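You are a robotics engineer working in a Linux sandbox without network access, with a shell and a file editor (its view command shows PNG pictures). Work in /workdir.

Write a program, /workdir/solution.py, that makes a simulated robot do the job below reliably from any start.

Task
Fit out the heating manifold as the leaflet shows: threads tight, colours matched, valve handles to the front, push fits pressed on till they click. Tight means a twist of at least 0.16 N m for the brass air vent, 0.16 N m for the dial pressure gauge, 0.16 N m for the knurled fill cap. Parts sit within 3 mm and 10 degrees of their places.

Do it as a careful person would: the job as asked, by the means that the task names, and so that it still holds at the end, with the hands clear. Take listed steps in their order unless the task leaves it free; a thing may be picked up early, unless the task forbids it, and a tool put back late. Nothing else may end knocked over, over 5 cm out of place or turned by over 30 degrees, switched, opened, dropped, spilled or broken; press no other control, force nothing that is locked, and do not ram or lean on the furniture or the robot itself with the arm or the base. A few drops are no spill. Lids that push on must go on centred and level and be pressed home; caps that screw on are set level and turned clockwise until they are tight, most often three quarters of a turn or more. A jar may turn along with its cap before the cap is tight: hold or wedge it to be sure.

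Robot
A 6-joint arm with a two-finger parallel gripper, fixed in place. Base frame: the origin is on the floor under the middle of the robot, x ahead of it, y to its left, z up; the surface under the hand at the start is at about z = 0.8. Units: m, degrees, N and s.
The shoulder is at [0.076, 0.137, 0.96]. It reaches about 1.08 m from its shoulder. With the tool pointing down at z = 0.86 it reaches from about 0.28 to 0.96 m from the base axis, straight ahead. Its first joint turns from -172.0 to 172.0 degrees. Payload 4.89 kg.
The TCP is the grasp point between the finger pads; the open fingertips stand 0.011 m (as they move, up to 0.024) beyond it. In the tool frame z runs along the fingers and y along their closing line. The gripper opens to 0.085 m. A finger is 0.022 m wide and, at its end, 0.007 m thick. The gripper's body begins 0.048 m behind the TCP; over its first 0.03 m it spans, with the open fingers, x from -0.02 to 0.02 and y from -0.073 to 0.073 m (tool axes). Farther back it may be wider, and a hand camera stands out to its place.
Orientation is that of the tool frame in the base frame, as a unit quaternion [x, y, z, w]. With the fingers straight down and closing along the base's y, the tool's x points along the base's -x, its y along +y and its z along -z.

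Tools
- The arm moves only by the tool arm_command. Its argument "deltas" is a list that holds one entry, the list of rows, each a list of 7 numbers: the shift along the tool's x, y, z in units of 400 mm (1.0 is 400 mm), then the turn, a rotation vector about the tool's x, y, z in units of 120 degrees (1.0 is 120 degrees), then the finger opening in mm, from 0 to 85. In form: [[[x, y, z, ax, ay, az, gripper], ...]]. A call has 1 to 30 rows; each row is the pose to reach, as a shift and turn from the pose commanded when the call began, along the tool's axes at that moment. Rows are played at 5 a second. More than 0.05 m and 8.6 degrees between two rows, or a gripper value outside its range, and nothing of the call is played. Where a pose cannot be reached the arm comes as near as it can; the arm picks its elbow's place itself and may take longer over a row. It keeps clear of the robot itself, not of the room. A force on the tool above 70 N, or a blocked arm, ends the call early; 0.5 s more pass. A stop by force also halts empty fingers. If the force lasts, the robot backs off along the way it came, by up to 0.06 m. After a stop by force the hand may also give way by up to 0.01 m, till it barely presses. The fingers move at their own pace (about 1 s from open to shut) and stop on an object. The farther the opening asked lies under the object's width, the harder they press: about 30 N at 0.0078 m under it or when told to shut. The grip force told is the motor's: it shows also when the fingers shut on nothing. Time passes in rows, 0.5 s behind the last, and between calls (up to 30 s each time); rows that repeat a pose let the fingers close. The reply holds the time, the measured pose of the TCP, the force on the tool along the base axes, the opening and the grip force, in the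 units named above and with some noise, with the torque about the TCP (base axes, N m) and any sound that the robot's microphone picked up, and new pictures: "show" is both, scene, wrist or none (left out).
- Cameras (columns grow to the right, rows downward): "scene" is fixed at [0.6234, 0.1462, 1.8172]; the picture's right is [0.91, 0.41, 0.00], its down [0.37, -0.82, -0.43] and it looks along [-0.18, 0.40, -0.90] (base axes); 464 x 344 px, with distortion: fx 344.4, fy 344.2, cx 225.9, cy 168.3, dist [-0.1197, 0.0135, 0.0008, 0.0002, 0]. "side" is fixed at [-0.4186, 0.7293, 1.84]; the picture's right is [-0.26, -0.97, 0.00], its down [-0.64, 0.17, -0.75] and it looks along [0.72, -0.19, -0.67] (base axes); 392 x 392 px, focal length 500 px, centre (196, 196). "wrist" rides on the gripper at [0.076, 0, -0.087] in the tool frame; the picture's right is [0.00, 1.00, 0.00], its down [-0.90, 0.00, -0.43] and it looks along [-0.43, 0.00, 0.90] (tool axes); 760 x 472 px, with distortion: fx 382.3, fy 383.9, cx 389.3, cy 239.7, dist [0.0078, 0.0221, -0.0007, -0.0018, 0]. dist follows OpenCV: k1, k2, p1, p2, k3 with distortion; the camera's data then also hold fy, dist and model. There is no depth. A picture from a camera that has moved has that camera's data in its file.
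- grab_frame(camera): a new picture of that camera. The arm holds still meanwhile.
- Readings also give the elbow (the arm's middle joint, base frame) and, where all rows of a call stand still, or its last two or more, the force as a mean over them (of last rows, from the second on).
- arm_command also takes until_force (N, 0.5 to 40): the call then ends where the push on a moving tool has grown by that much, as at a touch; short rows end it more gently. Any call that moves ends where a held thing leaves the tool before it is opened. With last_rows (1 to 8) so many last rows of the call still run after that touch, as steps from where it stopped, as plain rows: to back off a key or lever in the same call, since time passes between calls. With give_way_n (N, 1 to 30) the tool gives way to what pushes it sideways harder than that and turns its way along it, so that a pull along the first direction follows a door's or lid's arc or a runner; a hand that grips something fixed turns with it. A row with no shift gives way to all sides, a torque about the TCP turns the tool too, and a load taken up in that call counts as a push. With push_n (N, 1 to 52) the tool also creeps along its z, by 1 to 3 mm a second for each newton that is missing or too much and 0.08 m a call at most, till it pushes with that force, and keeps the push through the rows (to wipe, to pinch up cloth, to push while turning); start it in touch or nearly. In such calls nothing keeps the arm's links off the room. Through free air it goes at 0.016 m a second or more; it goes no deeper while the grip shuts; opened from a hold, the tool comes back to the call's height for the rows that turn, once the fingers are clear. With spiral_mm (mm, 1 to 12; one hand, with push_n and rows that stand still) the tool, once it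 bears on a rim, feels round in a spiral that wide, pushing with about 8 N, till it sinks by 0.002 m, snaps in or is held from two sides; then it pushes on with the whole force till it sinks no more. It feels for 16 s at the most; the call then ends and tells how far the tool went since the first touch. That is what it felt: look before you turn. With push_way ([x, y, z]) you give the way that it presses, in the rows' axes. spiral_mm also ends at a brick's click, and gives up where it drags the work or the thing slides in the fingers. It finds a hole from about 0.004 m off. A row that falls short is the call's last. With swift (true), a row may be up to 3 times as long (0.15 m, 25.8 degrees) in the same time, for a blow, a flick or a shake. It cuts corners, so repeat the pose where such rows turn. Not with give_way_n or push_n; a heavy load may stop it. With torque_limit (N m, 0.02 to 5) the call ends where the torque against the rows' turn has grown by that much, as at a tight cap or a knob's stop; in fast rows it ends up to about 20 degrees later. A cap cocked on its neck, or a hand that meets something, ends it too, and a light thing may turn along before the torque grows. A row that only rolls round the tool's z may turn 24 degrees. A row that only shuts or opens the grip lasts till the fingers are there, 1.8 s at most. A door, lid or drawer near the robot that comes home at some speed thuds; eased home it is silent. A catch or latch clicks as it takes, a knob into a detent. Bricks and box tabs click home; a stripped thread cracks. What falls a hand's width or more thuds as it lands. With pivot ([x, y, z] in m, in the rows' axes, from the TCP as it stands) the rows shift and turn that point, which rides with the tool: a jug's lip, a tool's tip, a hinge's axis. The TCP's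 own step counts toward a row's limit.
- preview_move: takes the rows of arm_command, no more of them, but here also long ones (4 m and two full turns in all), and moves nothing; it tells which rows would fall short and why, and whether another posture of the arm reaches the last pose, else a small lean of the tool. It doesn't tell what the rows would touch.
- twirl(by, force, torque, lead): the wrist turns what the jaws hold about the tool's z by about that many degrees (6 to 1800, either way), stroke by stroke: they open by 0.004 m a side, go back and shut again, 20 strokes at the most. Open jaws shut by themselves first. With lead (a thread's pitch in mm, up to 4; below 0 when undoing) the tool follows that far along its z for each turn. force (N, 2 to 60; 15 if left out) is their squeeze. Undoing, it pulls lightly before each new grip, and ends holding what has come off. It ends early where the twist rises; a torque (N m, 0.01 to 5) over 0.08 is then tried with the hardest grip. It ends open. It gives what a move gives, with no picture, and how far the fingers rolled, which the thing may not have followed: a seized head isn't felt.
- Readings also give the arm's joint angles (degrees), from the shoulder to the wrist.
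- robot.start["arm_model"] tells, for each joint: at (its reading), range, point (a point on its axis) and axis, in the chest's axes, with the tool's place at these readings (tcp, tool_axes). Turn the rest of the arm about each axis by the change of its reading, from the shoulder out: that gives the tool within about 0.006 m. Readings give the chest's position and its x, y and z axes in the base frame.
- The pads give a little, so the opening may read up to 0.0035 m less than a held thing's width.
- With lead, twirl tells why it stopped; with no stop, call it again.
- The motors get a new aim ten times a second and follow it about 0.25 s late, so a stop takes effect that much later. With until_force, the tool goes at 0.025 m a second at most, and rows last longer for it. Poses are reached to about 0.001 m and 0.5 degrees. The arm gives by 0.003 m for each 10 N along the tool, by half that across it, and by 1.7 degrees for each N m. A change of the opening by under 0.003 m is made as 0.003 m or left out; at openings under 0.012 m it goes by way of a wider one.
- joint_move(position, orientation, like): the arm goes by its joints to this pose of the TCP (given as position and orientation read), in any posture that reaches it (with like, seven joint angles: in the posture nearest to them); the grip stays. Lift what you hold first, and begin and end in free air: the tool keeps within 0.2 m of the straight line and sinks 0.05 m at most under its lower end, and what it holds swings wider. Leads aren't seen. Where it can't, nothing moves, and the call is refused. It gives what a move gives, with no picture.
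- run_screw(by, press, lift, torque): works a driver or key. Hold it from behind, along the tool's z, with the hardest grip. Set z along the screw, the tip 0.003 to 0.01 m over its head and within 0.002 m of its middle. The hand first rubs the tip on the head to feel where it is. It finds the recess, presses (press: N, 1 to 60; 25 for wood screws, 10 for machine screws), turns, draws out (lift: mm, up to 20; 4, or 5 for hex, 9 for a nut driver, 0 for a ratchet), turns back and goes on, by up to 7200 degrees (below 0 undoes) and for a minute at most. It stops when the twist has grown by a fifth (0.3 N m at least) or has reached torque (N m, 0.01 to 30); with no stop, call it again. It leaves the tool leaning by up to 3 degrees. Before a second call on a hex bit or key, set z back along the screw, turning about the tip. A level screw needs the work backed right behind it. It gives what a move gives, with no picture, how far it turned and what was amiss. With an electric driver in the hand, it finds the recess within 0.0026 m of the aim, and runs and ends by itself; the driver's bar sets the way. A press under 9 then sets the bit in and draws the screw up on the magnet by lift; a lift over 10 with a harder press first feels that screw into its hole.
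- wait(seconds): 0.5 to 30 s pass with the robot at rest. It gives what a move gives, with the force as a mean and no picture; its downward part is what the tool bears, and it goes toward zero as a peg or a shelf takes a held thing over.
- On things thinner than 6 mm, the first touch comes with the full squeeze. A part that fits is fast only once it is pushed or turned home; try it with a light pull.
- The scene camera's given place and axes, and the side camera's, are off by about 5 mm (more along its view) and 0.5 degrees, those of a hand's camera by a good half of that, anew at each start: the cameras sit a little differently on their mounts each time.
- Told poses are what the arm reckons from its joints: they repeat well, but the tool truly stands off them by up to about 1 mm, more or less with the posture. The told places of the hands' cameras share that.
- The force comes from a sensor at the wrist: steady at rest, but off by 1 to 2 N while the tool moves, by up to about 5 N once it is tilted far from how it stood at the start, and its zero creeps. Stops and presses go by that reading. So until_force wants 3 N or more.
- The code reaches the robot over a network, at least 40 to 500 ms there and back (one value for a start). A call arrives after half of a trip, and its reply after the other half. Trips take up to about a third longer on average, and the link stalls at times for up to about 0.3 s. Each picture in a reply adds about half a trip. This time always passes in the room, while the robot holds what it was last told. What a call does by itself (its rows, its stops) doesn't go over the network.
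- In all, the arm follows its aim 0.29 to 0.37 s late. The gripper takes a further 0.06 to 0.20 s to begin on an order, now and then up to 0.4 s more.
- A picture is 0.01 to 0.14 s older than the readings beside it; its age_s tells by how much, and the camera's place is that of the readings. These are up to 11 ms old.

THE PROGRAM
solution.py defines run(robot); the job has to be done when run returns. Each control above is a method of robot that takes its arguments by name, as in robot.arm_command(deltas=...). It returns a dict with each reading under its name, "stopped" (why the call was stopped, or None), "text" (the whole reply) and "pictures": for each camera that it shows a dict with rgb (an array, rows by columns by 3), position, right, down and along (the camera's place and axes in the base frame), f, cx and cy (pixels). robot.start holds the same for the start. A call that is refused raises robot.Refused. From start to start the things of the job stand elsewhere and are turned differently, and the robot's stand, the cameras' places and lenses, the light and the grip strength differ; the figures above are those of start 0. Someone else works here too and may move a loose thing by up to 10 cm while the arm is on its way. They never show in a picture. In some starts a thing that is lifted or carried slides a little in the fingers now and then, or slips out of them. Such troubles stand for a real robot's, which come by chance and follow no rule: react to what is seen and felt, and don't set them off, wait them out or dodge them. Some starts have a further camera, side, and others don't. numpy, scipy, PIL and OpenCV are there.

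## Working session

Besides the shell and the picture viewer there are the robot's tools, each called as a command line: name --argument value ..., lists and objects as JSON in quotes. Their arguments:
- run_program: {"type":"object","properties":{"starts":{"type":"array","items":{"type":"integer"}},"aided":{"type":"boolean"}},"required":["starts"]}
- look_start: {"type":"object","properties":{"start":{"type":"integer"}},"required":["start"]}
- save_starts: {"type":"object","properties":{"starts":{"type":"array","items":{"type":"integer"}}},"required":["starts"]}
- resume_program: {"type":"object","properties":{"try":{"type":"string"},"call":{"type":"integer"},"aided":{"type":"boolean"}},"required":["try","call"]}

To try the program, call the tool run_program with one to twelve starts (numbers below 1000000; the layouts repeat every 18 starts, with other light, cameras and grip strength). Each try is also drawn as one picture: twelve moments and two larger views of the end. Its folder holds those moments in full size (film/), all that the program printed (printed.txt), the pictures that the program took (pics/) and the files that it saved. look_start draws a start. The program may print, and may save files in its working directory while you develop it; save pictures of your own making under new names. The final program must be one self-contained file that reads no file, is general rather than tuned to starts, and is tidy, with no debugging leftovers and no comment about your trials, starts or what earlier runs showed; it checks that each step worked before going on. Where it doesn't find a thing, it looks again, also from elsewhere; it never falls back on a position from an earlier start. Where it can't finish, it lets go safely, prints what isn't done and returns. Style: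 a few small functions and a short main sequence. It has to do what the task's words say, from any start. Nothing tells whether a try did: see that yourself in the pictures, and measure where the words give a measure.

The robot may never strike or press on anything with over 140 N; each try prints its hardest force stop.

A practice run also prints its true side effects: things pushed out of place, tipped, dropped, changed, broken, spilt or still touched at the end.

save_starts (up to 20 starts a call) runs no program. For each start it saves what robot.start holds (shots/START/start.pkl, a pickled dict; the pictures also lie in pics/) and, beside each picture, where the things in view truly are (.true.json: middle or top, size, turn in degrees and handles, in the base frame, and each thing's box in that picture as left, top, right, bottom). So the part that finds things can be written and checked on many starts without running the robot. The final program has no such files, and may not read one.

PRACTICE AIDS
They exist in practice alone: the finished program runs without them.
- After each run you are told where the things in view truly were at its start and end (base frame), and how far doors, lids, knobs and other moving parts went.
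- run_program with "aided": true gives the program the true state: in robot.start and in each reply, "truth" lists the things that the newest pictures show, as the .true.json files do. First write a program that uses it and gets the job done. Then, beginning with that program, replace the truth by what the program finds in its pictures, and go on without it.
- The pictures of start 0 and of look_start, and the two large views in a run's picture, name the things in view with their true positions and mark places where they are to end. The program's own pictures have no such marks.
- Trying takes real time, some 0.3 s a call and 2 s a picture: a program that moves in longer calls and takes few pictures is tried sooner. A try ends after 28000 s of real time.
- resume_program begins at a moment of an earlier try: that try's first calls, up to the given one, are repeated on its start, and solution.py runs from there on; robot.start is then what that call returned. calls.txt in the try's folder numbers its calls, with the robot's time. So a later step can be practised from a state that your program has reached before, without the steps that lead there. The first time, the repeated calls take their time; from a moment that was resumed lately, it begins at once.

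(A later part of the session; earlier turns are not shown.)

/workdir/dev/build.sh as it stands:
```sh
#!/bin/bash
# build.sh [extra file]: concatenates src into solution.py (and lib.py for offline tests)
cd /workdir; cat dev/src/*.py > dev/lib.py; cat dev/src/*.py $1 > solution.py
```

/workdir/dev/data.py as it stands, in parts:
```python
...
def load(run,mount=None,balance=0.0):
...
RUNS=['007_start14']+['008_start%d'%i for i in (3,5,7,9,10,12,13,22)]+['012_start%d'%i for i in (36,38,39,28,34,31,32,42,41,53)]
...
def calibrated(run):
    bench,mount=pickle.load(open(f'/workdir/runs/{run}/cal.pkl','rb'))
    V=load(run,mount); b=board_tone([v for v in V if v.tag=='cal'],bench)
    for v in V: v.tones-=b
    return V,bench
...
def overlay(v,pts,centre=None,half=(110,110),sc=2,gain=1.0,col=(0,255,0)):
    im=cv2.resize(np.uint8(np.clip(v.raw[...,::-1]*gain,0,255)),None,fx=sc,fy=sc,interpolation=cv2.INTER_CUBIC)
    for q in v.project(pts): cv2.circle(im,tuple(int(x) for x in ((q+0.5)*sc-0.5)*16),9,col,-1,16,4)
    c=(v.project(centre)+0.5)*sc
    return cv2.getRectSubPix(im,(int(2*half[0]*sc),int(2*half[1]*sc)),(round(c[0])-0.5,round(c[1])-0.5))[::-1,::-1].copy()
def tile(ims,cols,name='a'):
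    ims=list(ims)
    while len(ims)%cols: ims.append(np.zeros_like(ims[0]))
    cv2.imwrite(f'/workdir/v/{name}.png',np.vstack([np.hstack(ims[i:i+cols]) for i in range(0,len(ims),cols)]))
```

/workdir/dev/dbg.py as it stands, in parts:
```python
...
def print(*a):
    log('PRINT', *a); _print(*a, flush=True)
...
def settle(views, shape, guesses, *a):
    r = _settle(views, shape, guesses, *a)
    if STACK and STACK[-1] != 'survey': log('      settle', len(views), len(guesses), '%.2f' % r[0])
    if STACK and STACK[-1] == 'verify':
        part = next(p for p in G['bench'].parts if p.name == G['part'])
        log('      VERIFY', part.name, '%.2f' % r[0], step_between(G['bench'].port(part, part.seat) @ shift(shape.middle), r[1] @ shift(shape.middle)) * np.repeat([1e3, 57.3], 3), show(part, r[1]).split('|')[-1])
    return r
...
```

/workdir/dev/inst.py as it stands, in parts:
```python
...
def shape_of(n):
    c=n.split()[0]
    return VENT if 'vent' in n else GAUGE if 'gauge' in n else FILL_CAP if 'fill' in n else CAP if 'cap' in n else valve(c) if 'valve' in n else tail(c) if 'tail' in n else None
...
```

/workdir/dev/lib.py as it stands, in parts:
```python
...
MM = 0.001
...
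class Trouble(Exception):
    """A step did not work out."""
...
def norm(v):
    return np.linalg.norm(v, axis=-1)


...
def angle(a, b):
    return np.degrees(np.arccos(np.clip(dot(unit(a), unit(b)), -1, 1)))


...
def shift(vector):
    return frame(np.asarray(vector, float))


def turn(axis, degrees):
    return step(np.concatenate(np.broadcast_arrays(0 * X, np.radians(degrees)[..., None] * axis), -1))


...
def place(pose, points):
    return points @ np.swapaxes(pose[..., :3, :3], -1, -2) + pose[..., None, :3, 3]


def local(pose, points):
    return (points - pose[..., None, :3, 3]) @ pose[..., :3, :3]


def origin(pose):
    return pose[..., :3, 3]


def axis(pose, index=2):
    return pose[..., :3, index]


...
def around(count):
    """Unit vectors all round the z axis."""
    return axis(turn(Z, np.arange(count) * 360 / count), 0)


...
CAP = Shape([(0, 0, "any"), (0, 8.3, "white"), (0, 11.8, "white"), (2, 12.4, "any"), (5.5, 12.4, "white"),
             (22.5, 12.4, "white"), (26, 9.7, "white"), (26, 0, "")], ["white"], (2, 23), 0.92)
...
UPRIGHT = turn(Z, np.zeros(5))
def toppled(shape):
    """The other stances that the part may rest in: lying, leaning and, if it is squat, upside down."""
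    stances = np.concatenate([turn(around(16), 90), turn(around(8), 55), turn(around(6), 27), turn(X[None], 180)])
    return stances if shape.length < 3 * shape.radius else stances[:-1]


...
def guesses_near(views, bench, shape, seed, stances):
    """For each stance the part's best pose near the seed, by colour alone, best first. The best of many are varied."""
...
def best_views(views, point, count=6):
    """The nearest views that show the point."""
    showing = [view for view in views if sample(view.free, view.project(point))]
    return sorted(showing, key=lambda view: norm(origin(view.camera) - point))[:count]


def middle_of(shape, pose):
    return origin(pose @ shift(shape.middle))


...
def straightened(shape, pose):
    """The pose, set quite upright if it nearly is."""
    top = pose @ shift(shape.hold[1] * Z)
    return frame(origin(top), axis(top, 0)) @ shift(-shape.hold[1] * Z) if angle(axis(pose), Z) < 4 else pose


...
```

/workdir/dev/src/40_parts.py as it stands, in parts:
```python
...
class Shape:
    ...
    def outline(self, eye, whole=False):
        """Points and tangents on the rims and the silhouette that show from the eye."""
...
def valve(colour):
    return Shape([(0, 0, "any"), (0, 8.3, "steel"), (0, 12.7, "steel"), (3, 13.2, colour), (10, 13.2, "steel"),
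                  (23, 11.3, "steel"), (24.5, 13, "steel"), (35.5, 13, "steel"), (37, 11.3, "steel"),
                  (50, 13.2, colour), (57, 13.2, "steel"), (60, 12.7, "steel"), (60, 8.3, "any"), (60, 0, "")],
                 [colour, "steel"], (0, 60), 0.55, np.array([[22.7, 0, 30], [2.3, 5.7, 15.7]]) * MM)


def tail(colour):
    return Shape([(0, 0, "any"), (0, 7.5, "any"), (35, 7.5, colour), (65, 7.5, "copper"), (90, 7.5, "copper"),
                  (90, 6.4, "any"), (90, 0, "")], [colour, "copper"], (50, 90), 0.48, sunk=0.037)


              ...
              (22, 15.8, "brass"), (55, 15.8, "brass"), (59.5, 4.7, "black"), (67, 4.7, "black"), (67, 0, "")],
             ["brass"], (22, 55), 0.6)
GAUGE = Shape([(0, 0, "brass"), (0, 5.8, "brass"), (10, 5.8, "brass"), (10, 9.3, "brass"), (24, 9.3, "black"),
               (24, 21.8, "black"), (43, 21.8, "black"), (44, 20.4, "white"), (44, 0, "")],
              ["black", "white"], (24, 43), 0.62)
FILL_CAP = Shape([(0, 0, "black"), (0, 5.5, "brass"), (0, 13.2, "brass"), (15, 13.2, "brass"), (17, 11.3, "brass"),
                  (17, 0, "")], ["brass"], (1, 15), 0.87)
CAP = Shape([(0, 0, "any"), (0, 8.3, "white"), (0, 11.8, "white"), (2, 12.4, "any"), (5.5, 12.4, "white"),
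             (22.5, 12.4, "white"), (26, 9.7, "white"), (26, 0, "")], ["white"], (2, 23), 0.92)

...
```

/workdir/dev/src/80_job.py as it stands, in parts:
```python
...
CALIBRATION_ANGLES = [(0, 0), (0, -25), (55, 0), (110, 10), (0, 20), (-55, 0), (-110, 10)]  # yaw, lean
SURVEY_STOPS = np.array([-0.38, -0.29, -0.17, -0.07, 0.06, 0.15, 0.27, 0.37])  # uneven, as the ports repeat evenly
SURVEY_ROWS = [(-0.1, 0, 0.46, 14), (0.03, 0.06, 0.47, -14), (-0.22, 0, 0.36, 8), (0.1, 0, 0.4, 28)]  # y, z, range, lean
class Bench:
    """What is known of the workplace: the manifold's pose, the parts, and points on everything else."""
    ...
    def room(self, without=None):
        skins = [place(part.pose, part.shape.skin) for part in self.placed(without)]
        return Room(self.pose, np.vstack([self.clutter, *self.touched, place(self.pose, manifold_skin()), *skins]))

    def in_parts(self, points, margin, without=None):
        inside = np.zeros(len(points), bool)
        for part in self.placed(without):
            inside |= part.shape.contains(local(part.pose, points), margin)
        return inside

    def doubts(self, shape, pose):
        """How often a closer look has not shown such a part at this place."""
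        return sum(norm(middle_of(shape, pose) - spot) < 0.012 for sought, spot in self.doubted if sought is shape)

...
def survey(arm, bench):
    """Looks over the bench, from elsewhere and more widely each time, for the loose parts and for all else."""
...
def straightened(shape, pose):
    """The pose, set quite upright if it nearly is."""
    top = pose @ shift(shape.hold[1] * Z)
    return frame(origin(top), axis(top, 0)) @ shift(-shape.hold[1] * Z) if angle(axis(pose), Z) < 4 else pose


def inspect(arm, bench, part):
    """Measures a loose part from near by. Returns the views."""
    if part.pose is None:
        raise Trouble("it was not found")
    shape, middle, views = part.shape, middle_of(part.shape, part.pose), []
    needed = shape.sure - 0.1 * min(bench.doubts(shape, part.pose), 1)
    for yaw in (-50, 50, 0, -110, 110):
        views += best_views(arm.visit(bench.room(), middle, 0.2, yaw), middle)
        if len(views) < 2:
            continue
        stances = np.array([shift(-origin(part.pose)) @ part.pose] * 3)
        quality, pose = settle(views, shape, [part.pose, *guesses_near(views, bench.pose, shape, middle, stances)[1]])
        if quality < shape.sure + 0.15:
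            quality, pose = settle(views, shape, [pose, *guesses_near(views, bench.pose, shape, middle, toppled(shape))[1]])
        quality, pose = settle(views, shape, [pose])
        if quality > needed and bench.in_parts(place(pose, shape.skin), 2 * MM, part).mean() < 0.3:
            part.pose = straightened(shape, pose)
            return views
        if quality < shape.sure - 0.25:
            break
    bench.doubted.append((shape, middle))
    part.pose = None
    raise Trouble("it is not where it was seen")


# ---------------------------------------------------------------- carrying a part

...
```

```bash
cd /workdir/dev; python - <<'E'
def sub(f,a,b):
    s=open(f).read(); assert s.count(a)==1,(f,a,s.count(a)); open(f,'w').write(s.replace(a,b))
f='src/40_parts.py'
sub(f,'(0, 60), 0.55,','(0, 60), 0.85,'); sub(f,'(50, 90), 0.48,','(50, 90), 1.1,'); sub(f,'(22, 55), 0.6)','(22, 55), 0.85)')
sub(f,'(24, 43), 0.62)','(24, 43), 0.72)'); sub(f,'(1, 15), 0.87)','(1, 15), 1.15)'); sub(f,'(2, 23), 0.92)','(2, 23), 1.33)')
E
./build.sh dev/dbg.py; cat > t9.py <<'E'
from data import *
from inst import shape_of
I=pickle.load(open('inst.pkl','rb')); ims=[]
for run in ['007_start14','012_start32']:
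    V,bench=calibrated(run); S=[v for v in V if v.tag not in('survey','cal')]
    for k,(p,t) in I.items():
        if k[0]!=run or 'fill' not in k[1]: continue
        shape=FILL_CAP; c=middle_of(shape,p); own=[v for v in S if v.tag==k[1]]
        near=sorted(best_views(own,c),key=lambda v:angle(axis(v.camera),c-origin(v.camera)))[:2]
        q,pose=settle(near,shape,[p]); print(t, local(bench,c[None]), axis(p)@bench[:3,:3])
        for _ in range(4):
            q1,p1=settle(near,shape,guesses_near(near,bench,shape,c,UPRIGHT)[1]); q2,p2=settle(near,shape,[p1,*guesses_near(near,bench,shape,c,toppled(shape))[1]]); q2,p2=settle(near,shape,[p2])
            print(run,t['tilt'],'q %.2f tilt %.0f'%(q,angle(axis(pose),Z)),'| upright %.2f ang %.0f'%(q1,angle(axis(p1),axis(p))),'| all %.2f ang %.0f tilt %.0f'%(q2,angle(axis(p2),axis(p)),angle(axis(p2),Z)))
        for P in (pose,p2):
            for v in near: ims.append(overlay(v,place(P,shape.outline(local(P,origin(v.camera)[None])[0])[0]),c,(50,50),3))
tile(ims[:16],4)
E
OMP_NUM_THREADS=1 python t9.py
```

```text
{'name': 'knurled fill cap', 'centre': [0.398, 0.465, 0.813], 'size': [0.027, 0.027, 0.017], 'yaw': -14.0, 'tilt': 27, 'foot_top_z': [0.797, 0.829]} [[-0.048 -0.185 -0.003]] [-0.    -0.432  0.902]
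007_start14 27 q 1.25 tilt 27 | upright 0.97 ang 18 | all 1.24 ang 5 tilt 21
007_start14 27 q 1.25 tilt 27 | upright 0.96 ang 18 | all 1.17 ang 5 tilt 21
007_start14 27 q 1.25 tilt 27 | upright 0.96 ang 23 | all 1.03 ang 9 tilt 35
007_start14 27 q 1.25 tilt 27 | upright 0.96 ang 22 | all 1.20 ang 9 tilt 17
{'name': 'knurled fill cap', 'centre': [0.398, 0.465, 0.813], 'size': [0.027, 0.027, 0.017], 'yaw': -14.0, 'tilt': 27, 'foot_top_z': [0.797, 0.829]} [[-0.047 -0.185 -0.003]] [ 0.008 -0.433  0.901]
012_start32 27 q 1.28 tilt 27 | upright 1.22 ang 23 | all 1.17 ang 20 tilt 7
012_start32 27 q 1.28 tilt 27 | upright 1.20 ang 23 | all 1.22 ang 23 tilt 3
012_start32 27 q 1.28 tilt 27 | upright 1.17 ang 22 | all 1.24 ang 25 tilt 51
012_start32 27 q 1.28 tilt 27 | upright 1.19 ang 23 | all 1.25 ang 2 tilt 26
```

View /workdir/v/a.png

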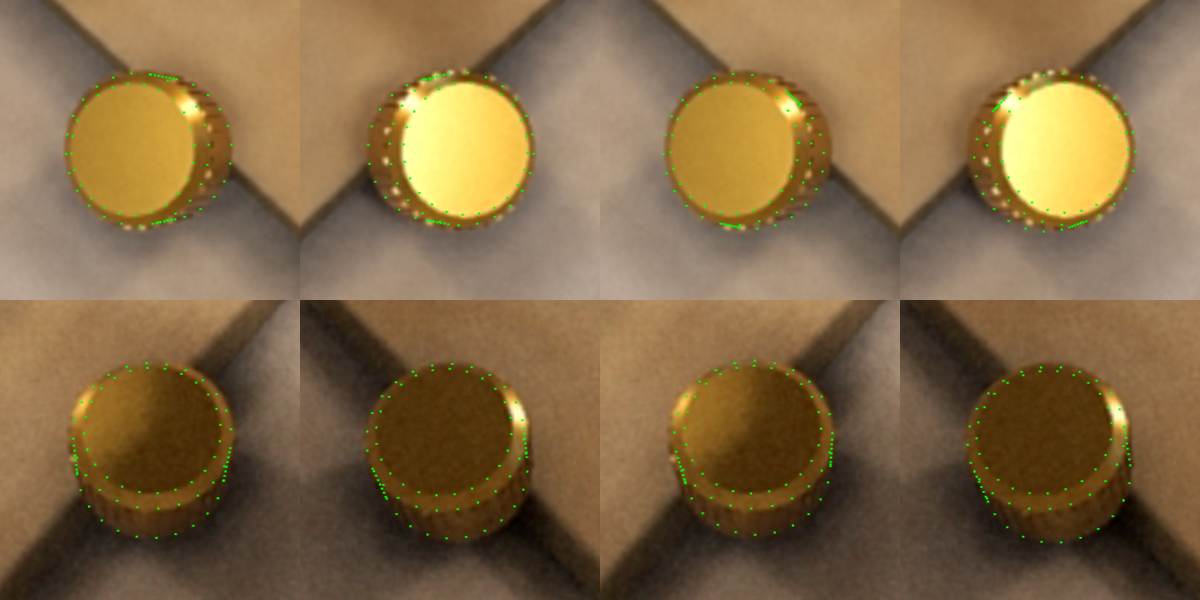

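```bash
cd /workdir/dev; python - <<'E'
def sub(f,a,b):
    s=open(f).read(); assert s.count(a)==1,(f,a,s.count(a)); open(f,'w').write(s.replace(a,b))
f='src/80_job.py'
s=open(f).read(); a=s.index('def inspect('); b=s.index('# ---------------------------------------------------------------- carrying')
s=s[:a]+'''def measure(views, bench, shape, guess):
    """The quality and pose of the best fit near the guess, in any stance and either way round."""
    middle, stances = middle_of(shape, guess), np.array([shift(-origin(guess)) @ guess] * 3)
    guesses = [guesses_near(views, bench.pose, shape, middle, some)[1] for some in (stances, toppled(shape))]
    pose = settle(views, shape, [guess, *np.concatenate(guesses)])[1]
    variants = np.concatenate([turn(X, np.array([0, 180])), turn(around(6), 12)])
    pose = settle(views, shape, pose @ shift(shape.middle) @ variants @ shift(-shape.middle))[1]
    return settle(views, shape, [pose])


def inspect(arm, bench, part):
    """Measures a loose part from near by, from more sides unless it clearly stands upright. Returns the views."""
    if part.pose is None:
        raise Trouble("it was not found")
    shape, middle, views, quality = part.shape, middle_of(part.shape, part.pose), [], 0
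    needed = shape.sure - 0.1 * min(bench.doubts(shape, part.pose), 1)
    for angles in INSPECTION_ANGLES:
        views += best_views([view for yaw, lean in angles for view in arm.visit(bench.room(), middle, 0.2, yaw, lean)], middle)
        if len(views) > 1:
            quality, part.pose = measure(views, bench, shape, part.pose)
            if quality < shape.sure - 0.3 or (quality > shape.sure + 0.1 and angle(axis(part.pose), Z) < 4):
                break
    if quality < needed or bench.in_parts(place(part.pose, shape.skin), 2 * MM, part).mean() > 0.3:
        bench.doubted.append((shape, middle))
        part.pose = None
        raise Trouble("it is not where it was seen")
    part.pose = straightened(shape, part.pose)
    return views


'''+s[b:]
s=s.replace('''SURVEY_STOPS =''','''INSPECTION_ANGLES = [[(-50, 0), (50, 0)], [(115, -10), (0, -20), (-115, -10)]]
SURVEY_STOPS =''',1)
open(f,'w').write(s)
E
./build.sh dev/dbg.py; cat > t11.py <<'E'
from data import *
from inst import shape_of
import sys
I=pickle.load(open('inst.pkl','rb'))
def one(run):
    V,bench=calibrated(run); S=[v for v in V if v.tag not in('survey','cal')]; W=[v for v in V if v.tag=='survey']; out=[]
    B=Bench(bench)
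    class A:
        def visit(s,*a,**k): return []
    t0=time.time()
    import lib
    arm=A(); it=iter([W]); arm.visit=lambda *a,**k: next(it,[])
    survey(arm,B); t1=time.time()
    for part in B.parts:
        T=[(p,t,k) for k,(p,t) in I.items() if k[0]==run and shape_of(k[1]).length==part.shape.length and (part.shape is CAP or k[1].split()[0] in ('brass','dial','knurled',part.name.split()[0]))]
        if part.pose is None: out.append((run,part.name,'MISSING')); continue
        c=middle_of(part.shape,part.pose); p,t,k=min(T,key=lambda x:norm(middle_of(part.shape,x[0])-c)); d=norm(middle_of(part.shape,p)-c)
        if d>0.006: out.append((run,part.name,'off',d)); continue
        own=[v for v in S if v.tag==k[1]]; near=sorted(best_views(own,c),key=lambda v:angle(axis(v.camera),c-origin(v.camera)))[:2]
        if len(near)<2: continue
        q,pose=measure(near,B,part.shape,part.pose); d=norm(middle_of(part.shape,p)-middle_of(part.shape,pose)); a=angle(axis(p),axis(pose))
        if d>0.0015 or a>4 or q<part.shape.sure+0.1: out.append((run,part.name,'q %.2f d %.1f ang %.0f tilt %s'%(q,d*1e3,a,t['tilt'])))
    print(run,'survey %.0f s, measure %.0f s'%(t1-t0,time.time()-t1),[o[1:] for o in out],flush=True)
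if __name__=='__main__':
    from multiprocessing import Pool
    Pool(2).map(one,RUNS,1)
E
time OMP_NUM_THREADS=1 timeout 570 python t11.py
```

```text
007_start14 survey 73 s, measure 6 s [('red valve', 'q 1.15 d 0.3 ang 180 tilt 0'), ('cap on the blue tail', 'q 1.76 d 1.2 ang 6 tilt 0')]
008_start3 survey 90 s, measure 6 s [('air vent', 'q 1.30 d 0.7 ang 4 tilt 90'), ('red valve', 'q 1.26 d 0.0 ang 180 tilt 90'), ('yellow tail', 'q 1.44 d 2.7 ang 3 tilt 0'), ('cap on the red tail', 'q 1.91 d 1.8 ang 1 tilt 0')]
008_start5 survey 58 s, measure 6 s [('red valve', 'q 1.11 d 0.2 ang 180 tilt 0'), ('yellow tail', 'q 1.59 d 1.6 ang 0 tilt 0')]
008_start7 survey 68 s, measure 7 s []
008_start9 survey 76 s, measure 6 s []
008_start10 survey 77 s, measure 7 s [('red valve', 'q 1.16 d 0.5 ang 180 tilt 0')]
008_start12 survey 94 s, measure 7 s [('blue valve', 'q 1.44 d 0.1 ang 180 tilt 90'), ('cap on the yellow tail', 'q 1.73 d 0.3 ang 7 tilt 0')]
008_start13 survey 85 s, measure 8 s [('red valve', 'q 1.08 d 0.2 ang 179 tilt 0'), ('yellow valve', 'q 1.28 d 0.1 ang 180 tilt 90')]
008_start22 survey 75 s, measure 6 s [('yellow tail', 'q 1.56 d 1.9 ang 1 tilt 0'), ('cap on the yellow tail', 'q 1.80 d 0.4 ang 9 tilt 0')]
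012_start36 survey 67 s, measure 10 s [('blue valve', 'q 1.28 d 0.4 ang 180 tilt 0'), ('red tail', 'q 1.57 d 2.1 ang 1 tilt 0'), ('cap on the red tail', 'q 1.78 d 2.2 ang 4 tilt 0')]
012_start38 survey 65 s, measure 10 s [('red valve', 'q 1.22 d 3.0 ang 180 tilt 0'), ('blue valve', 'q 1.33 d 3.4 ang 178 tilt 0'), ('yellow valve', 'q 1.12 d 1.9 ang 0 tilt 0'), ('red tail', 'q 1.59 d 2.2 ang 0 tilt 0'), ('cap on the yellow tail', 'q 0.99 d 0.9 ang 1 tilt 0')]
012_start39 survey 109 s, measure 7 s [('pressure gauge', 'q 1.13 d 1.1 ang 8 tilt 92'), ('blue tail', 'q 1.28 d 2.1 ang 3 tilt 0'), ('yellow tail', 'q 1.44 d 1.9 ang 2 tilt 0'), ('cap on the red tail', 'q 1.68 d 0.3 ang 4 tilt 0')]
real	9m30.019s
user	0m0.398s
sys	0m0.049s
```

```bash
cd /workdir/dev; python - <<'E'
def sub(f,a,b):
    s=open(f).read(); assert s.count(a)==1,(f,a,s.count(a)); open(f,'w').write(s.replace(a,b))
f='src/80_job.py'
sub(f,'''    variants = np.concatenate([turn(X, np.array([0, 180])), turn(around(6), 12)])
''','''    variants = np.concatenate([turn(X, np.array([0, 180] if shape.handle is None else [0])), turn(around(4), 12)])
''')
sub(f,'if angle(axis(pose), Z) < 4 else pose','if angle(axis(pose), Z) < 8 else pose')
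E
pkill -f t11.py; ./build.sh dev/dbg.py; python -c "import ast;ast.parse(open('/workdir/solution.py').read())"; python -m pyflakes /workdir/dev/lib.py 2>/dev/null; ps aux | grep -c "mem.log"
```

```text
1
```

run_program --starts '[3,14,12,13,5,9,7,4]' --aided true

```text
start 3: the program ran to its end; ended at 1572 s after 550 calls; force stops 0; side effects: none; picture: runs/014_start3/film.png
truly, at the start (base frame, m): brass air vent middle [0.244, 0.371, 0.816], turned -133.0 degrees; dial pressure gauge middle [0.212, 0.549, 0.822], turned -42.0 degrees; knurled fill cap middle [0.509, 0.396, 0.817], turned -29.0 degrees; red push fit valve middle [0.321, 0.693, 0.822], turned 22.0 degrees; blue push fit valve middle [0.386, 0.757, 0.839], turned -45.0 degrees; yellow push fit valve middle [0.288, 0.658, 0.839], turned -45.0 degrees; red banded pipe tail middle [0.746, 0.386, 0.854], turned -45.0 degrees; blue banded pipe tail middle [0.668, 0.308, 0.854], turned -45.0 degrees; yellow banded pipe tail middle [0.707, 0.347, 0.854], turned -45.0 degrees; white push fit cap middle [0.412, 0.333, 0.813], turned -6.0 degrees; white push fit cap middle [0.574, 0.303, 0.822], turned -45.0 degrees; white push fit cap middle [0.587, 0.245, 0.822], turned -9.0 degrees; heating manifold middle [0.527, 0.527, 0.851], turned -45.0 degrees; manifold kit board middle [0.502, 0.502, 0.819], turned -45.0 degrees; drill driver chuck middle [0.266, 0.847, 1.007], turned to -0.0 degrees (shut 0.0, open 360.0); manifold leaflet middle [0.716, 0.668, 0.933], turned -45.0 degrees
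truly, at the end (base frame, m): brass air vent middle [0.424, 0.63, 0.903], turned 132.0 degrees; dial pressure gauge middle [0.588, 0.466, 0.891], turned -79.0 degrees; knurled fill cap middle [0.629, 0.425, 0.881], turned -67.0 degrees; red push fit valve middle [0.461, 0.585, 0.903], turned -40.0 degrees; blue push fit valve middle [0.502, 0.543, 0.903], turned -43.0 degrees; yellow push fit valve middle [0.543, 0.503, 0.903], turned -42.0 degrees; red banded pipe tail middle [0.465, 0.591, 0.958], turned 38.0 degrees; blue banded pipe tail middle [0.506, 0.548, 0.958], turned -48.0 degrees; yellow banded pipe tail middle [0.547, 0.508, 0.958], turned 45.0 degrees; white push fit cap middle [0.506, 0.548, 0.996], turned -9.0 degrees; white push fit cap middle [0.464, 0.592, 0.996], turned -2.0 degrees; white push fit cap middle [0.546, 0.509, 0.998], turned 83.0 degrees; heating manifold middle [0.527, 0.527, 0.851], turned -45.0 degrees; manifold kit board middle [0.502, 0.502, 0.819], turned -45.0 degrees; manifold leaflet middle [0.716, 0.668, 0.933], turned -45.0 degrees; arbor press ram middle [0.887, 0.421, 0.99], slid to -0.0 (shut 0.0, open 0.04)
truly, parts that move: drill driver chuck turns from 0 (shut) to 360 (open) degrees: -0 at the start, -0 to -0 on the way, 0 at the end; arbor press ram slides from 0 (shut) to 40 (open) mm: -0 at the start, -0 to -0 on the way, -0 at the end; drill driver battery release button slides from 0 (shut) to 4 (open) mm: -0 at the start, -0 to -0 on the way, -0 at the end; arbor press lever turns from 0 (shut) to 100 (open) degrees: -0 at the start, -0 to -0 on the way, -0 at the end; glue gun switch turns from -8 (shut) to 8 (open) degrees: -8 at the start, -8 to -8 on the way, -8 at the end; smoke detector test button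 slides from 0 (shut) to 4 (open) mm: -0 at the start, -0 to -0 on the way, -0 at the end; drill driver trigger slides from 0 (shut) to 8 (open) mm: -0 at the start, -0 to -0 on the way, -0 at the end; drill driver direction switch slides from 0 (shut) to 8 (open) mm: 0 at the start, 0 to 0 on the way, 0 at the end
red valve: it slipped out of the fingers
red valve: its handle was askew
red valve: its handle was askew
yellow valve: its handle was askew
yellow valve: its handle was askew
The manifold is fitted out.

start 14: the program ran to its end; ended at 1429 s after 452 calls; force stops 0; side effects: none; picture: runs/014_start14/film.png
truly, at the start (base frame, m): brass air vent middle [0.307, 0.63, 0.825], turned -88.0 degrees; dial pressure gauge middle [0.312, 0.528, 0.817], turned 32.0 degrees; knurled fill cap middle [0.398, 0.465, 0.813], turned -14.0 degrees; red push fit valve middle [0.373, 0.743, 0.839], turned -45.0 degrees; blue push fit valve middle [0.422, 0.793, 0.839], turned -45.0 degrees; yellow push fit valve middle [0.323, 0.694, 0.839], turned -45.0 degrees; red banded pipe tail middle [0.781, 0.421, 0.854], turned -45.0 degrees; blue banded pipe tail middle [0.704, 0.343, 0.854], turned -45.0 degrees; yellow banded pipe tail middle [0.742, 0.382, 0.854], turned -45.0 degrees; white push fit cap middle [0.524, 0.383, 0.822], turned -89.0 degrees; white push fit cap middle [0.626, 0.365, 0.822], turned 40.0 degrees; white push fit cap middle [0.571, 0.279, 0.812], turned -59.0 degrees; heating manifold middle [0.562, 0.562, 0.851], turned -45.0 degrees; manifold kit board middle [0.537, 0.537, 0.819], turned -45.0 degrees
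truly, at the end (base frame, m): brass air vent middle [0.459, 0.665, 0.903], turned -152.0 degrees; dial pressure gauge middle [0.623, 0.501, 0.891], turned 6.0 degrees; knurled fill cap middle [0.664, 0.46, 0.881], turned -68.0 degrees; red push fit valve middle [0.496, 0.62, 0.903], turned -49.0 degrees; blue push fit valve middle [0.537, 0.579, 0.903], turned -44.0 degrees; yellow push fit valve middle [0.578, 0.538, 0.903], turned -44.0 degrees; red banded pipe tail middle [0.5, 0.624, 0.958], turned 61.0 degrees; blue banded pipe tail middle [0.541, 0.583, 0.958], turned -5.0 degrees; yellow banded pipe tail middle [0.583, 0.543, 0.958], turned -10.0 degrees; white push fit cap middle [0.5, 0.624, 0.996], turned -105.0 degrees; white push fit cap middle [0.541, 0.584, 0.996], turned 121.0 degrees; white push fit cap middle [0.583, 0.543, 0.996], turned -93.0 degrees; heating manifold middle [0.562, 0.562, 0.851], turned -45.0 degrees; manifold kit board middle [0.537, 0.538, 0.819], turned -45.0 degrees; manifold leaflet middle [0.738, 0.697, 0.933], turned -45.0 degrees; drill driver chuck middle [0.302, 0.882, 1.007], turned to -0.0 degrees (shut 0.0, open 360.0)
truly, parts that move: drill driver chuck turns from 0 (shut) to 360 (open) degrees: -0 at the start, -0 to -0 on the way, -0 at the end; arbor press ram slides from 0 (shut) to 40 (open) mm: -0 at the start, -0 to -0 on the way, -0 at the end; drill driver trigger slides from 0 (shut) to 8 (open) mm: -0 at the start, -0 to -0 on the way, -0 at the end; drill driver battery release button slides from 0 (shut) to 4 (open) mm: -0 at the start, -0 to -0 on the way, -0 at the end; arbor press lever turns from 0 (shut) to 100 (open) degrees: -0 at the start, -0 to -0 on the way, -0 at the end; glue gun switch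 turns from -8 (shut) to 8 (open) degrees: -8 at the start, -8 to -8 on the way, -8 at the end; smoke detector test button slides from 0 (shut) to 4 (open) mm: -0 at the start, -0 to -0 on the way, -0 at the end; drill driver direction switch slides from 0 (shut) to 8 (open) mm: 0 at the start, 0 to 0 on the way, 0 at the end
red valve: its handle was askew
red valve: its handle was askew
red valve: its handle was askew
The manifold is fitted out.

start 12: the program ran to its end; ended at 2716 s after 1174 calls; force stops 0; side effects: none; picture: runs/014_start12/film.png
truly, at the start (base frame, m): brass air vent middle [0.415, 0.726, 0.825], turned -3.0 degrees; dial pressure gauge middle [0.513, 0.462, 0.831], turned 168.0 degrees; knurled fill cap middle [0.581, 0.306, 0.817], turned -47.0 degrees; red push fit valve middle [0.443, 0.672, 0.839], turned -45.0 degrees; blue push fit valve middle [0.466, 0.738, 0.82], turned 163.0 degrees; yellow push fit valve middle [0.394, 0.623, 0.839], turned -45.0 degrees; red banded pipe tail middle [0.852, 0.35, 0.854], turned -45.0 degrees; blue banded pipe tail middle [0.774, 0.272, 0.854], turned -45.0 degrees; yellow banded pipe tail middle [0.813, 0.311, 0.854], turned -45.0 degrees; white push fit cap middle [0.5, 0.314, 0.813], turned 39.0 degrees; white push fit cap middle [0.702, 0.305, 0.822], turned -104.0 degrees; white push fit cap middle [0.794, 0.141, 0.812], turned 48.0 degrees
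truly, at the end (base frame, m): brass air vent middle [0.531, 0.594, 0.903], turned -124.0 degrees; dial pressure gauge middle [0.695, 0.43, 0.891], turned 133.0 degrees; knurled fill cap middle [0.735, 0.389, 0.881], turned -128.0 degrees; red push fit valve middle [0.567, 0.549, 0.903], turned -58.0 degrees; blue push fit valve middle [0.609, 0.508, 0.903], turned 135.0 degrees; yellow push fit valve middle [0.649, 0.468, 0.903], turned -58.0 degrees; red banded pipe tail middle [0.574, 0.552, 0.958], turned 12.0 degrees; blue banded pipe tail middle [0.774, 0.272, 0.854], turned -45.0 degrees; yellow banded pipe tail middle [0.654, 0.471, 0.958], turned 10.0 degrees; white push fit cap middle [0.5, 0.314, 0.813], turned 39.0 degrees; white push fit cap middle [0.575, 0.551, 0.996], turned -102.0 degrees; white push fit cap middle [0.794, 0.141, 0.812], turned 48.0 degrees; heating manifold middle [0.633, 0.491, 0.851], turned -45.0 degrees; manifold kit board middle [0.608, 0.467, 0.819], turned -45.0 degrees; manifold leaflet middle [0.8, 0.654, 0.933], turned -46.0 degrees; drill driver chuck middle [0.373, 0.811, 1.007], turned to -0.0 degrees (shut 0.0, open 360.0)
truly, parts that move: drill driver chuck turns from 0 (shut) to 360 (open) degrees: -0 at the start, -0 to -0 on the way, -0 at the end; arbor press ram slides from 0 (shut) to 40 (open) mm: -0 at the start, -0 to -0 on the way, -0 at the end; drill driver trigger slides from 0 (shut) to 8 (open) mm: -0 at the start, -0 to -0 on the way, -0 at the end; arbor press lever turns from 0 (shut) to 100 (open) degrees: -0 at the start, -0 to -0 on the way, -0 at the end; glue gun switch turns from -8 (shut) to 8 (open) degrees: -8 at the start, -8 to -8 on the way, -8 at the end; smoke detector test button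 slides from 0 (shut) to 4 (open) mm: -0 at the start, -0 to -0 on the way, -0 at the end; drill driver direction switch slides from 0 (shut) to 8 (open) mm: 0 at the start, 0 to 0 on the way, 0 at the end; drill driver battery release button slides from 0 (shut) to 4 (open) mm: -0 at the start, -0 to -0 on the way, -0 at the end
blue valve: it did not click
blue valve: it did not click
blue valve: it did not click
blue valve: it did not click
blue valve: it did not click
blue valve: it did not click
blue valve: it did not click
blue valve: it did not click
cap on the red tail: it is not where it was seen
red valve: its handle was askew
cap on the yellow tail: it is not where it was seen
cap on the yellow tail: it is not where it was seen
cap on the yellow tail: it is not where it was seen
cap on the yellow tail: it was not found
cap on the yellow tail: it was not found
cap on the yellow tail: it was not found
cap on the yellow tail: it is not where it was seen
cap on the yellow tail: it is not where it was seen
cap on the yellow tail: it was not found
Not done: blue valve, blue tail, cap on the blue tail, cap on the yellow tail

start 13: the program ran to its end; ended at 1768 s after 606 calls; force stops 0; side effects: none; picture: runs/014_start13/film.png
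truly, at the start (base frame, m): brass air vent middle [0.367, 0.627, 0.825], turned -42.0 degrees; dial pressure gauge middle [0.277, 0.687, 0.831], turned -90.0 degrees; knurled fill cap middle [0.477, 0.334, 0.808], turned 149.0 degrees; red push fit valve middle [0.373, 0.743, 0.839], turned -45.0 degrees; blue push fit valve middle [0.422, 0.793, 0.839], turned -45.0 degrees; yellow push fit valve middle [0.356, 0.693, 0.822], turned 143.0 degrees; red banded pipe tail middle [0.781, 0.421, 0.854], turned -45.0 degrees; blue banded pipe tail middle [0.704, 0.343, 0.854], turned -45.0 degrees; yellow banded pipe tail middle [0.742, 0.382, 0.854], turned -45.0 degrees; white push fit cap middle [0.384, 0.453, 0.813], turned -125.0 degrees; white push fit cap middle [0.554, 0.254, 0.813], turned -96.0 degrees; white push fit cap middle [0.651, 0.31, 0.822], turned 132.0 degrees; heating manifold middle [0.562, 0.562, 0.851], turned -45.0 degrees; manifold kit board middle [0.537, 0.537, 0.819], turned -45.0 degrees
truly, at the end (base frame, m): brass air vent middle [0.46, 0.665, 0.903], turned -100.0 degrees; dial pressure gauge middle [0.624, 0.501, 0.891], turned -108.0 degrees; knurled fill cap middle [0.665, 0.46, 0.881], turned 81.0 degrees; red push fit valve middle [0.497, 0.619, 0.903], turned -46.0 degrees; blue push fit valve middle [0.538, 0.578, 0.903], turned -46.0 degrees; yellow push fit valve middle [0.579, 0.538, 0.903], turned 134.0 degrees; red banded pipe tail middle [0.501, 0.624, 0.958], turned 31.0 degrees; blue banded pipe tail middle [0.542, 0.583, 0.958], turned -42.0 degrees; yellow banded pipe tail middle [0.743, 0.382, 0.854], turned -45.0 degrees; white push fit cap middle [0.384, 0.453, 0.813], turned -125.0 degrees; white push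 fit cap middle [0.501, 0.624, 0.996], turned -71.0 degrees; white push fit cap middle [0.542, 0.583, 0.996], turned 155.0 degrees; heating manifold middle [0.562, 0.562, 0.851], turned -45.0 degrees; manifold kit board middle [0.538, 0.537, 0.819], turned -45.0 degrees; manifold leaflet middle [0.746, 0.701, 0.933], turned -45.0 degrees; drill driver chuck middle [0.302, 0.882, 1.007], turned to -0.0 degrees (shut 0.0, open 360.0)
truly, parts that move: arbor press ram slides from 0 (shut) to 40 (open) mm: -0 at the start, -0 to -0 on the way, -0 at the end; drill driver chuck turns from 0 (shut) to 360 (open) degrees: -0 at the start, -0 to -0 on the way, -0 at the end; drill driver battery release button slides from 0 (shut) to 4 (open) mm: -0 at the start, -0 to -0 on the way, -0 at the end; arbor press lever turns from 0 (shut) to 100 (open) degrees: -0 at the start, -0 to -0 on the way, -0 at the end; glue gun switch turns from -8 (shut) to 8 (open) degrees: -8 at the start, -8 to -8 on the way, -8 at the end; smoke detector test button slides from 0 (shut) to 4 (open) mm: -0 at the start, -0 to -0 on the way, -0 at the end; drill driver trigger slides from 0 (shut) to 8 (open) mm: -0 at the start, -0 to -0 on the way, -0 at the end; drill driver direction switch slides from 0 (shut) to 8 (open) mm: 0 at the start, 0 to 0 on the way, 0 at the end
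air vent: the fingers did not get hold of it
air vent: row 15 steps farther than a row can; nothing moved
yellow valve: it did not click
yellow valve: it did not click
yellow valve: it did not click
yellow valve: it did not click
yellow valve: it did not click
yellow valve: it did not click
yellow valve: it did not click
yellow valve: it did not click
Not done: yellow valve, yellow tail, cap on the yellow tail

start 5: the program ran to its end; ended at 1623 s after 567 calls; force stops 0; side effects: none; picture: runs/014_start5/film.png
truly, at the start (base frame, m): brass air vent middle [0.509, 0.578, 0.844], turned -145.0 degrees; dial pressure gauge middle [0.358, 0.746, 0.831], turned 168.0 degrees; knurled fill cap middle [0.572, 0.476, 0.817], turned -157.0 degrees; red push fit valve middle [0.479, 0.779, 0.839], turned -45.0 degrees; blue push fit valve middle [0.528, 0.828, 0.839], turned -45.0 degrees; yellow push fit valve middle [0.429, 0.729, 0.839], turned -45.0 degrees; red banded pipe tail middle [0.887, 0.456, 0.854], turned -45.0 degrees; blue banded pipe tail middle [0.81, 0.378, 0.854], turned -45.0 degrees; yellow banded pipe tail middle [0.849, 0.417, 0.854], turned -45.0 degrees; white push fit cap middle [0.569, 0.404, 0.812], turned 135.0 degrees; white push fit cap middle [0.759, 0.39, 0.822], turned 0.0 degrees; white push fit cap middle [0.688, 0.293, 0.812], turned -48.0 degrees
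truly, at the end (base frame, m): brass air vent middle [0.566, 0.7, 0.903], turned 147.0 degrees; dial pressure gauge middle [0.73, 0.536, 0.891], turned 95.0 degrees; knurled fill cap middle [0.771, 0.495, 0.881], turned -23.0 degrees; red push fit valve middle [0.479, 0.779, 0.839], turned -45.0 degrees; blue push fit valve middle [0.644, 0.614, 0.903], turned -46.0 degrees; yellow push fit valve middle [0.685, 0.573, 0.903], turned -47.0 degrees; red banded pipe tail middle [0.887, 0.456, 0.854], turned -45.0 degrees; blue banded pipe tail middle [0.648, 0.618, 0.958], turned -53.0 degrees; yellow banded pipe tail middle [0.689, 0.577, 0.958], turned 15.0 degrees; white push fit cap middle [0.648, 0.618, 0.996], turned -176.0 degrees; white push fit cap middle [0.689, 0.577, 0.996], turned 98.0 degrees; white push fit cap middle [0.688, 0.293, 0.812], turned -48.0 degrees; heating manifold middle [0.668, 0.598, 0.851], turned -45.0 degrees; manifold kit board middle [0.644, 0.573, 0.819], turned -45.0 degrees; manifold leaflet middle [0.821, 0.761, 0.933], turned -45.0 degrees; drill driver chuck middle [0.408, 0.917, 1.007], turned to -0.0 degrees (shut 0.0, open 360.0)
truly, parts that move: arbor press ram slides from 0 (shut) to 40 (open) mm: -0 at the start, -0 to -0 on the way, -0 at the end; drill driver chuck turns from 0 (shut) to 360 (open) degrees: -0 at the start, -0 to -0 on the way, -0 at the end; drill driver direction switch slides from 0 (shut) to 8 (open) mm: 0 at the start, 0 to 0 on the way, 0 at the end; drill driver battery release button slides from 0 (shut) to 4 (open) mm: -0 at the start, -0 to -0 on the way, -0 at the end; smoke detector test button slides from 0 (shut) to 4 (open) mm: -0 at the start, -0 to -0 on the way, -0 at the end; glue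 gun switch turns from -8 (shut) to 8 (open) degrees: -8 at the start, -8 to -8 on the way, -8 at the end; drill driver trigger slides from 0 (shut) to 8 (open) mm: -0 at the start, -0 to -0 on the way, -0 at the end; fluted dowel slides from 0 (shut) to 25 (open) mm: 0 at the start, 0 to 0 on the way, 0 at the end
fill cap: the arm was stopped on its way
red valve: it has moved
red valve: it has moved
red valve: it has moved
red valve: it has moved
red valve: it has moved
red valve: it has moved
red valve: it has moved
red valve: it has moved
red valve: it has moved
yellow valve: the fingers met something on their way in
blue tail: it slipped out of the fingers
Not done: red valve, red tail, cap on the red tail

start 9: the program ran to its end; ended at 1500 s after 419 calls; force stops 0; side effects: none; picture: runs/014_start9/film.png
truly, at the start (base frame, m): brass air vent middle [0.09, 0.851, 0.816], turned 98.0 degrees; dial pressure gauge middle [0.276, 0.514, 0.831], turned -86.0 degrees; knurled fill cap middle [0.376, 0.448, 0.817], turned -40.0 degrees; red push fit valve middle [0.231, 0.743, 0.839], turned -45.0 degrees; blue push fit valve middle [0.28, 0.793, 0.839], turned -45.0 degrees; yellow push fit valve middle [0.181, 0.694, 0.839], turned -45.0 degrees; red banded pipe tail middle [0.64, 0.421, 0.854], turned -45.0 degrees; blue banded pipe tail middle [0.562, 0.343, 0.854], turned -45.0 degrees; yellow banded pipe tail middle [0.601, 0.382, 0.854], turned -45.0 degrees; white push fit cap middle [0.366, 0.314, 0.813], turned -171.0 degrees; white push fit cap middle [0.435, 0.274, 0.812], turned 137.0 degrees; white push fit cap middle [0.456, 0.194, 0.813], turned -161.0 degrees; oak moulding middle [0.643, 0.163, 0.84], turned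 -45.0 degrees; green block battery middle [0.65, 0.255, 0.808], turned -45.0 degrees; glue gun switch middle [0.827, 0.092, 0.949], turned to -8.0 degrees (shut -8.0, open 8.0); smoke detector test button middle [0.727, 0.261, 0.834], slid to -0.0 (shut 0.0, open 0.004)
truly, at the end (base frame, m): brass air vent middle [0.318, 0.665, 0.903], turned 134.0 degrees; dial pressure gauge middle [0.482, 0.501, 0.891], turned -72.0 degrees; knurled fill cap middle [0.523, 0.459, 0.881], turned -98.0 degrees; red push fit valve middle [0.355, 0.62, 0.903], turned -45.0 degrees; blue push fit valve middle [0.396, 0.579, 0.903], turned -44.0 degrees; yellow push fit valve middle [0.437, 0.537, 0.903], turned -39.0 degrees; red banded pipe tail middle [0.359, 0.624, 0.958], turned 29.0 degrees; blue banded pipe tail middle [0.4, 0.583, 0.958], turned -4.0 degrees; yellow banded pipe tail middle [0.441, 0.542, 0.958], turned -32.0 degrees; white push fit cap middle [0.401, 0.583, 0.996], turned -158.0 degrees; white push fit cap middle [0.441, 0.542, 0.996], turned 84.0 degrees; white push fit cap middle [0.359, 0.624, 0.996], turned -125.0 degrees; heating manifold middle [0.421, 0.562, 0.851], turned -45.0 degrees; manifold kit board middle [0.396, 0.538, 0.819], turned -45.0 degrees; manifold leaflet middle [0.587, 0.731, 0.933], turned -45.0 degrees; arbor press ram middle [0.781, 0.456, 0.99], slid to -0.0 (shut 0.0, open 0.04)
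truly, parts that move: glue gun switch turns from -8 (shut) to 8 (open) degrees: -8 at the start, -8 to -8 on the way, -8 at the end; smoke detector test button slides from 0 (shut) to 4 (open) mm: -0 at the start, -0 to -0 on the way, -0 at the end; drill driver chuck turns from 0 (shut) to 360 (open) degrees: -0 at the start, -0 to 28.1 on the way, 28.1 at the end; arbor press ram slides from 0 (shut) to 40 (open) mm: -0 at the start, -0 to -0 on the way, -0 at the end; drill driver battery release button slides from 0 (shut) to 4 (open) mm: -0 at the start, -0 to -0 on the way, -0 at the end; arbor press lever turns from 0 (shut) to 100 (open) degrees: -0 at the start, -0 to -0 on the way, -0 at the end; drill driver trigger slides from 0 (shut) to 8 (open) mm: -0 at the start, -0 to -0 on the way, -0 at the end; drill driver direction switch slides from 0 (shut) to 8 (open) mm: 0 at the start, 0 to 0 on the way, 0 at the end
The manifold is fitted out.

start 7: the program ran to its end; ended at 1546 s after 515 calls; force stops 0; side effects: none; picture: runs/014_start7/film.png
truly, at the start (base frame, m): brass air vent middle [0.353, 0.519, 0.825], turned 65.0 degrees; dial pressure gauge middle [0.368, 0.439, 0.833], turned -45.0 degrees; knurled fill cap middle [0.38, 0.376, 0.817], turned 24.0 degrees; red push fit valve middle [0.337, 0.637, 0.839], turned -45.0 degrees; blue push fit valve middle [0.387, 0.687, 0.839], turned -45.0 degrees; yellow push fit valve middle [0.288, 0.588, 0.839], turned -45.0 degrees; red banded pipe tail middle [0.746, 0.315, 0.854], turned -45.0 degrees; blue banded pipe tail middle [0.668, 0.237, 0.854], turned -45.0 degrees; yellow banded pipe tail middle [0.707, 0.276, 0.854], turned -45.0 degrees; white push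 fit cap middle [0.513, 0.304, 0.822], turned 130.0 degrees; white push fit cap middle [0.585, 0.227, 0.822], turned 128.0 degrees; white push fit cap middle [0.606, 0.131, 0.822], turned 28.0 degrees; oak moulding middle [0.75, 0.057, 0.84], turned -45.0 degrees; green block battery middle [0.757, 0.149, 0.808], turned -45.0 degrees; smoke detector test button middle [0.833, 0.154, 0.834], slid to -0.0 (shut 0.0, open 0.004); grey block battery middle [0.863, 0.184, 0.839], turned -45.0 degrees
truly, at the end (base frame, m): brass air vent middle [0.424, 0.559, 0.903], turned 131.0 degrees; dial pressure gauge middle [0.588, 0.395, 0.891], turned 29.0 degrees; knurled fill cap middle [0.629, 0.354, 0.881], turned -96.0 degrees; red push fit valve middle [0.461, 0.514, 0.903], turned -45.0 degrees; blue push fit valve middle [0.502, 0.473, 0.903], turned -45.0 degrees; yellow push fit valve middle [0.543, 0.432, 0.903], turned -49.0 degrees; red banded pipe tail middle [0.465, 0.518, 0.958], turned 10.0 degrees; blue banded pipe tail middle [0.506, 0.477, 0.958], turned -5.0 degrees; yellow banded pipe tail middle [0.548, 0.435, 0.958], turned 63.0 degrees; white push fit cap middle [0.465, 0.518, 0.996], turned 156.0 degrees; white push fit cap middle [0.506, 0.476, 0.997], turned 103.0 degrees; white push fit cap middle [0.549, 0.434, 0.996], turned 81.0 degrees; heating manifold middle [0.526, 0.456, 0.851], turned -45.0 degrees; manifold kit board middle [0.502, 0.432, 0.819], turned -45.0 degrees; manifold leaflet middle [0.679, 0.64, 0.933], turned -44.0 degrees; arbor press ram middle [0.887, 0.35, 0.99], slid to -0.0 (shut 0.0, open 0.04)
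truly, parts that move: smoke detector test button slides from 0 (shut) to 4 (open) mm: -0 at the start, -0 to -0 on the way, -0 at the end; arbor press ram slides from 0 (shut) to 40 (open) mm: -0 at the start, -0 to -0 on the way, -0 at the end; drill driver chuck turns from 0 (shut) to 360 (open) degrees: -0 at the start, -0 to -0 on the way, -0 at the end; drill driver battery release button slides from 0 (shut) to 4 (open) mm: -0 at the start, -0 to -0 on the way, -0 at the end; arbor press lever turns from 0 (shut) to 100 (open) degrees: -0 at the start, -0 to -0 on the way, -0 at the end; glue gun switch turns from -8 (shut) to 8 (open) degrees: -8 at the start, -8 to -8 on the way, -8 at the end; drill driver trigger slides from 0 (shut) to 8 (open) mm: -0 at the start, -0 to -0 on the way, -0 at the end; drill driver direction switch slides from 0 (shut) to 8 (open) mm: 0 at the start, 0 to 0 on the way, 0 at the end
air vent: row 19 steps farther than a row can; nothing moved
air vent: it is not where it was seen
yellow valve: its handle was askew
The manifold is fitted out.

start 4: the program ran to its end; ended at 1370 s after 469 calls; force stops 0; side effects: none; picture: runs/014_start4/film.png
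truly, at the start (base frame, m): brass air vent middle [0.427, 0.735, 0.825], turned 173.0 degrees; dial pressure gauge middle [0.405, 0.419, 0.831], turned 104.0 degrees; knurled fill cap middle [0.56, 0.301, 0.817], turned 171.0 degrees; red push fit valve middle [0.408, 0.637, 0.839], turned -45.0 degrees; blue push fit valve middle [0.457, 0.687, 0.839], turned -45.0 degrees; yellow push fit valve middle [0.359, 0.588, 0.839], turned -45.0 degrees; red banded pipe tail middle [0.817, 0.315, 0.854], turned -45.0 degrees; blue banded pipe tail middle [0.739, 0.237, 0.854], turned -45.0 degrees; yellow banded pipe tail middle [0.778, 0.276, 0.854], turned -45.0 degrees; white push fit cap middle [0.49, 0.268, 0.813], turned 168.0 degrees; white push fit cap middle [0.684, 0.24, 0.822], turned 150.0 degrees; white push fit cap middle [0.717, 0.074, 0.812], turned -164.0 degrees; drill driver chuck middle [0.337, 0.776, 1.007], turned to -0.0 degrees (shut 0.0, open 360.0)
truly, at the end (base frame, m): brass air vent middle [0.495, 0.559, 0.903], turned -123.0 degrees; dial pressure gauge middle [0.659, 0.395, 0.891], turned -156.0 degrees; knurled fill cap middle [0.7, 0.354, 0.881], turned -168.0 degrees; red push fit valve middle [0.532, 0.514, 0.903], turned -45.0 degrees; blue push fit valve middle [0.573, 0.473, 0.903], turned -42.0 degrees; yellow push fit valve middle [0.614, 0.432, 0.904], turned -37.0 degrees; red banded pipe tail middle [0.537, 0.519, 0.958], turned 42.0 degrees; blue banded pipe tail middle [0.577, 0.477, 0.958], turned -33.0 degrees; yellow banded pipe tail middle [0.617, 0.439, 0.958], turned 49.0 degrees; white push fit cap middle [0.617, 0.441, 0.997], turned -173.0 degrees; white push fit cap middle [0.578, 0.477, 0.996], turned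 150.0 degrees; white push fit cap middle [0.537, 0.519, 0.996], turned -121.0 degrees; heating manifold middle [0.598, 0.457, 0.851], turned -45.0 degrees; manifold kit board middle [0.573, 0.432, 0.819], turned -45.0 degrees; manifold leaflet middle [0.747, 0.622, 0.933], turned -45.0 degrees; drill driver chuck middle [0.337, 0.776, 1.007], turned to -0.0 degrees (shut 0.0, open 360.0)
truly, parts that move: drill driver chuck turns from 0 (shut) to 360 (open) degrees: -0 at the start, -0 to -0 on the way, -0 at the end; arbor press ram slides from 0 (shut) to 40 (open) mm: -0 at the start, -0 to -0 on the way, -0 at the end; drill driver trigger slides from 0 (shut) to 8 (open) mm: -0 at the start, -0 to -0 on the way, -0 at the end; drill driver battery release button slides from 0 (shut) to 4 (open) mm: -0 at the start, -0 to -0 on the way, -0 at the end; arbor press lever turns from 0 (shut) to 100 (open) degrees: -0 at the start, -0 to -0 on the way, -0 at the end; glue gun switch turns from -8 (shut) to 8 (open) degrees: -8 at the start, -8 to -8 on the way, -8 at the end; smoke detector test button slides from 0 (shut) to 4 (open) mm: -0 at the start, -0 to -0 on the way, -0 at the end; drill driver direction switch slides from 0 (shut) to 8 (open) mm: 0 at the start, 0 to 0 on the way, 0 at the end
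cap on the blue tail: it is not where it was seen
yellow valve: its handle was askew
The manifold is fitted out.
```

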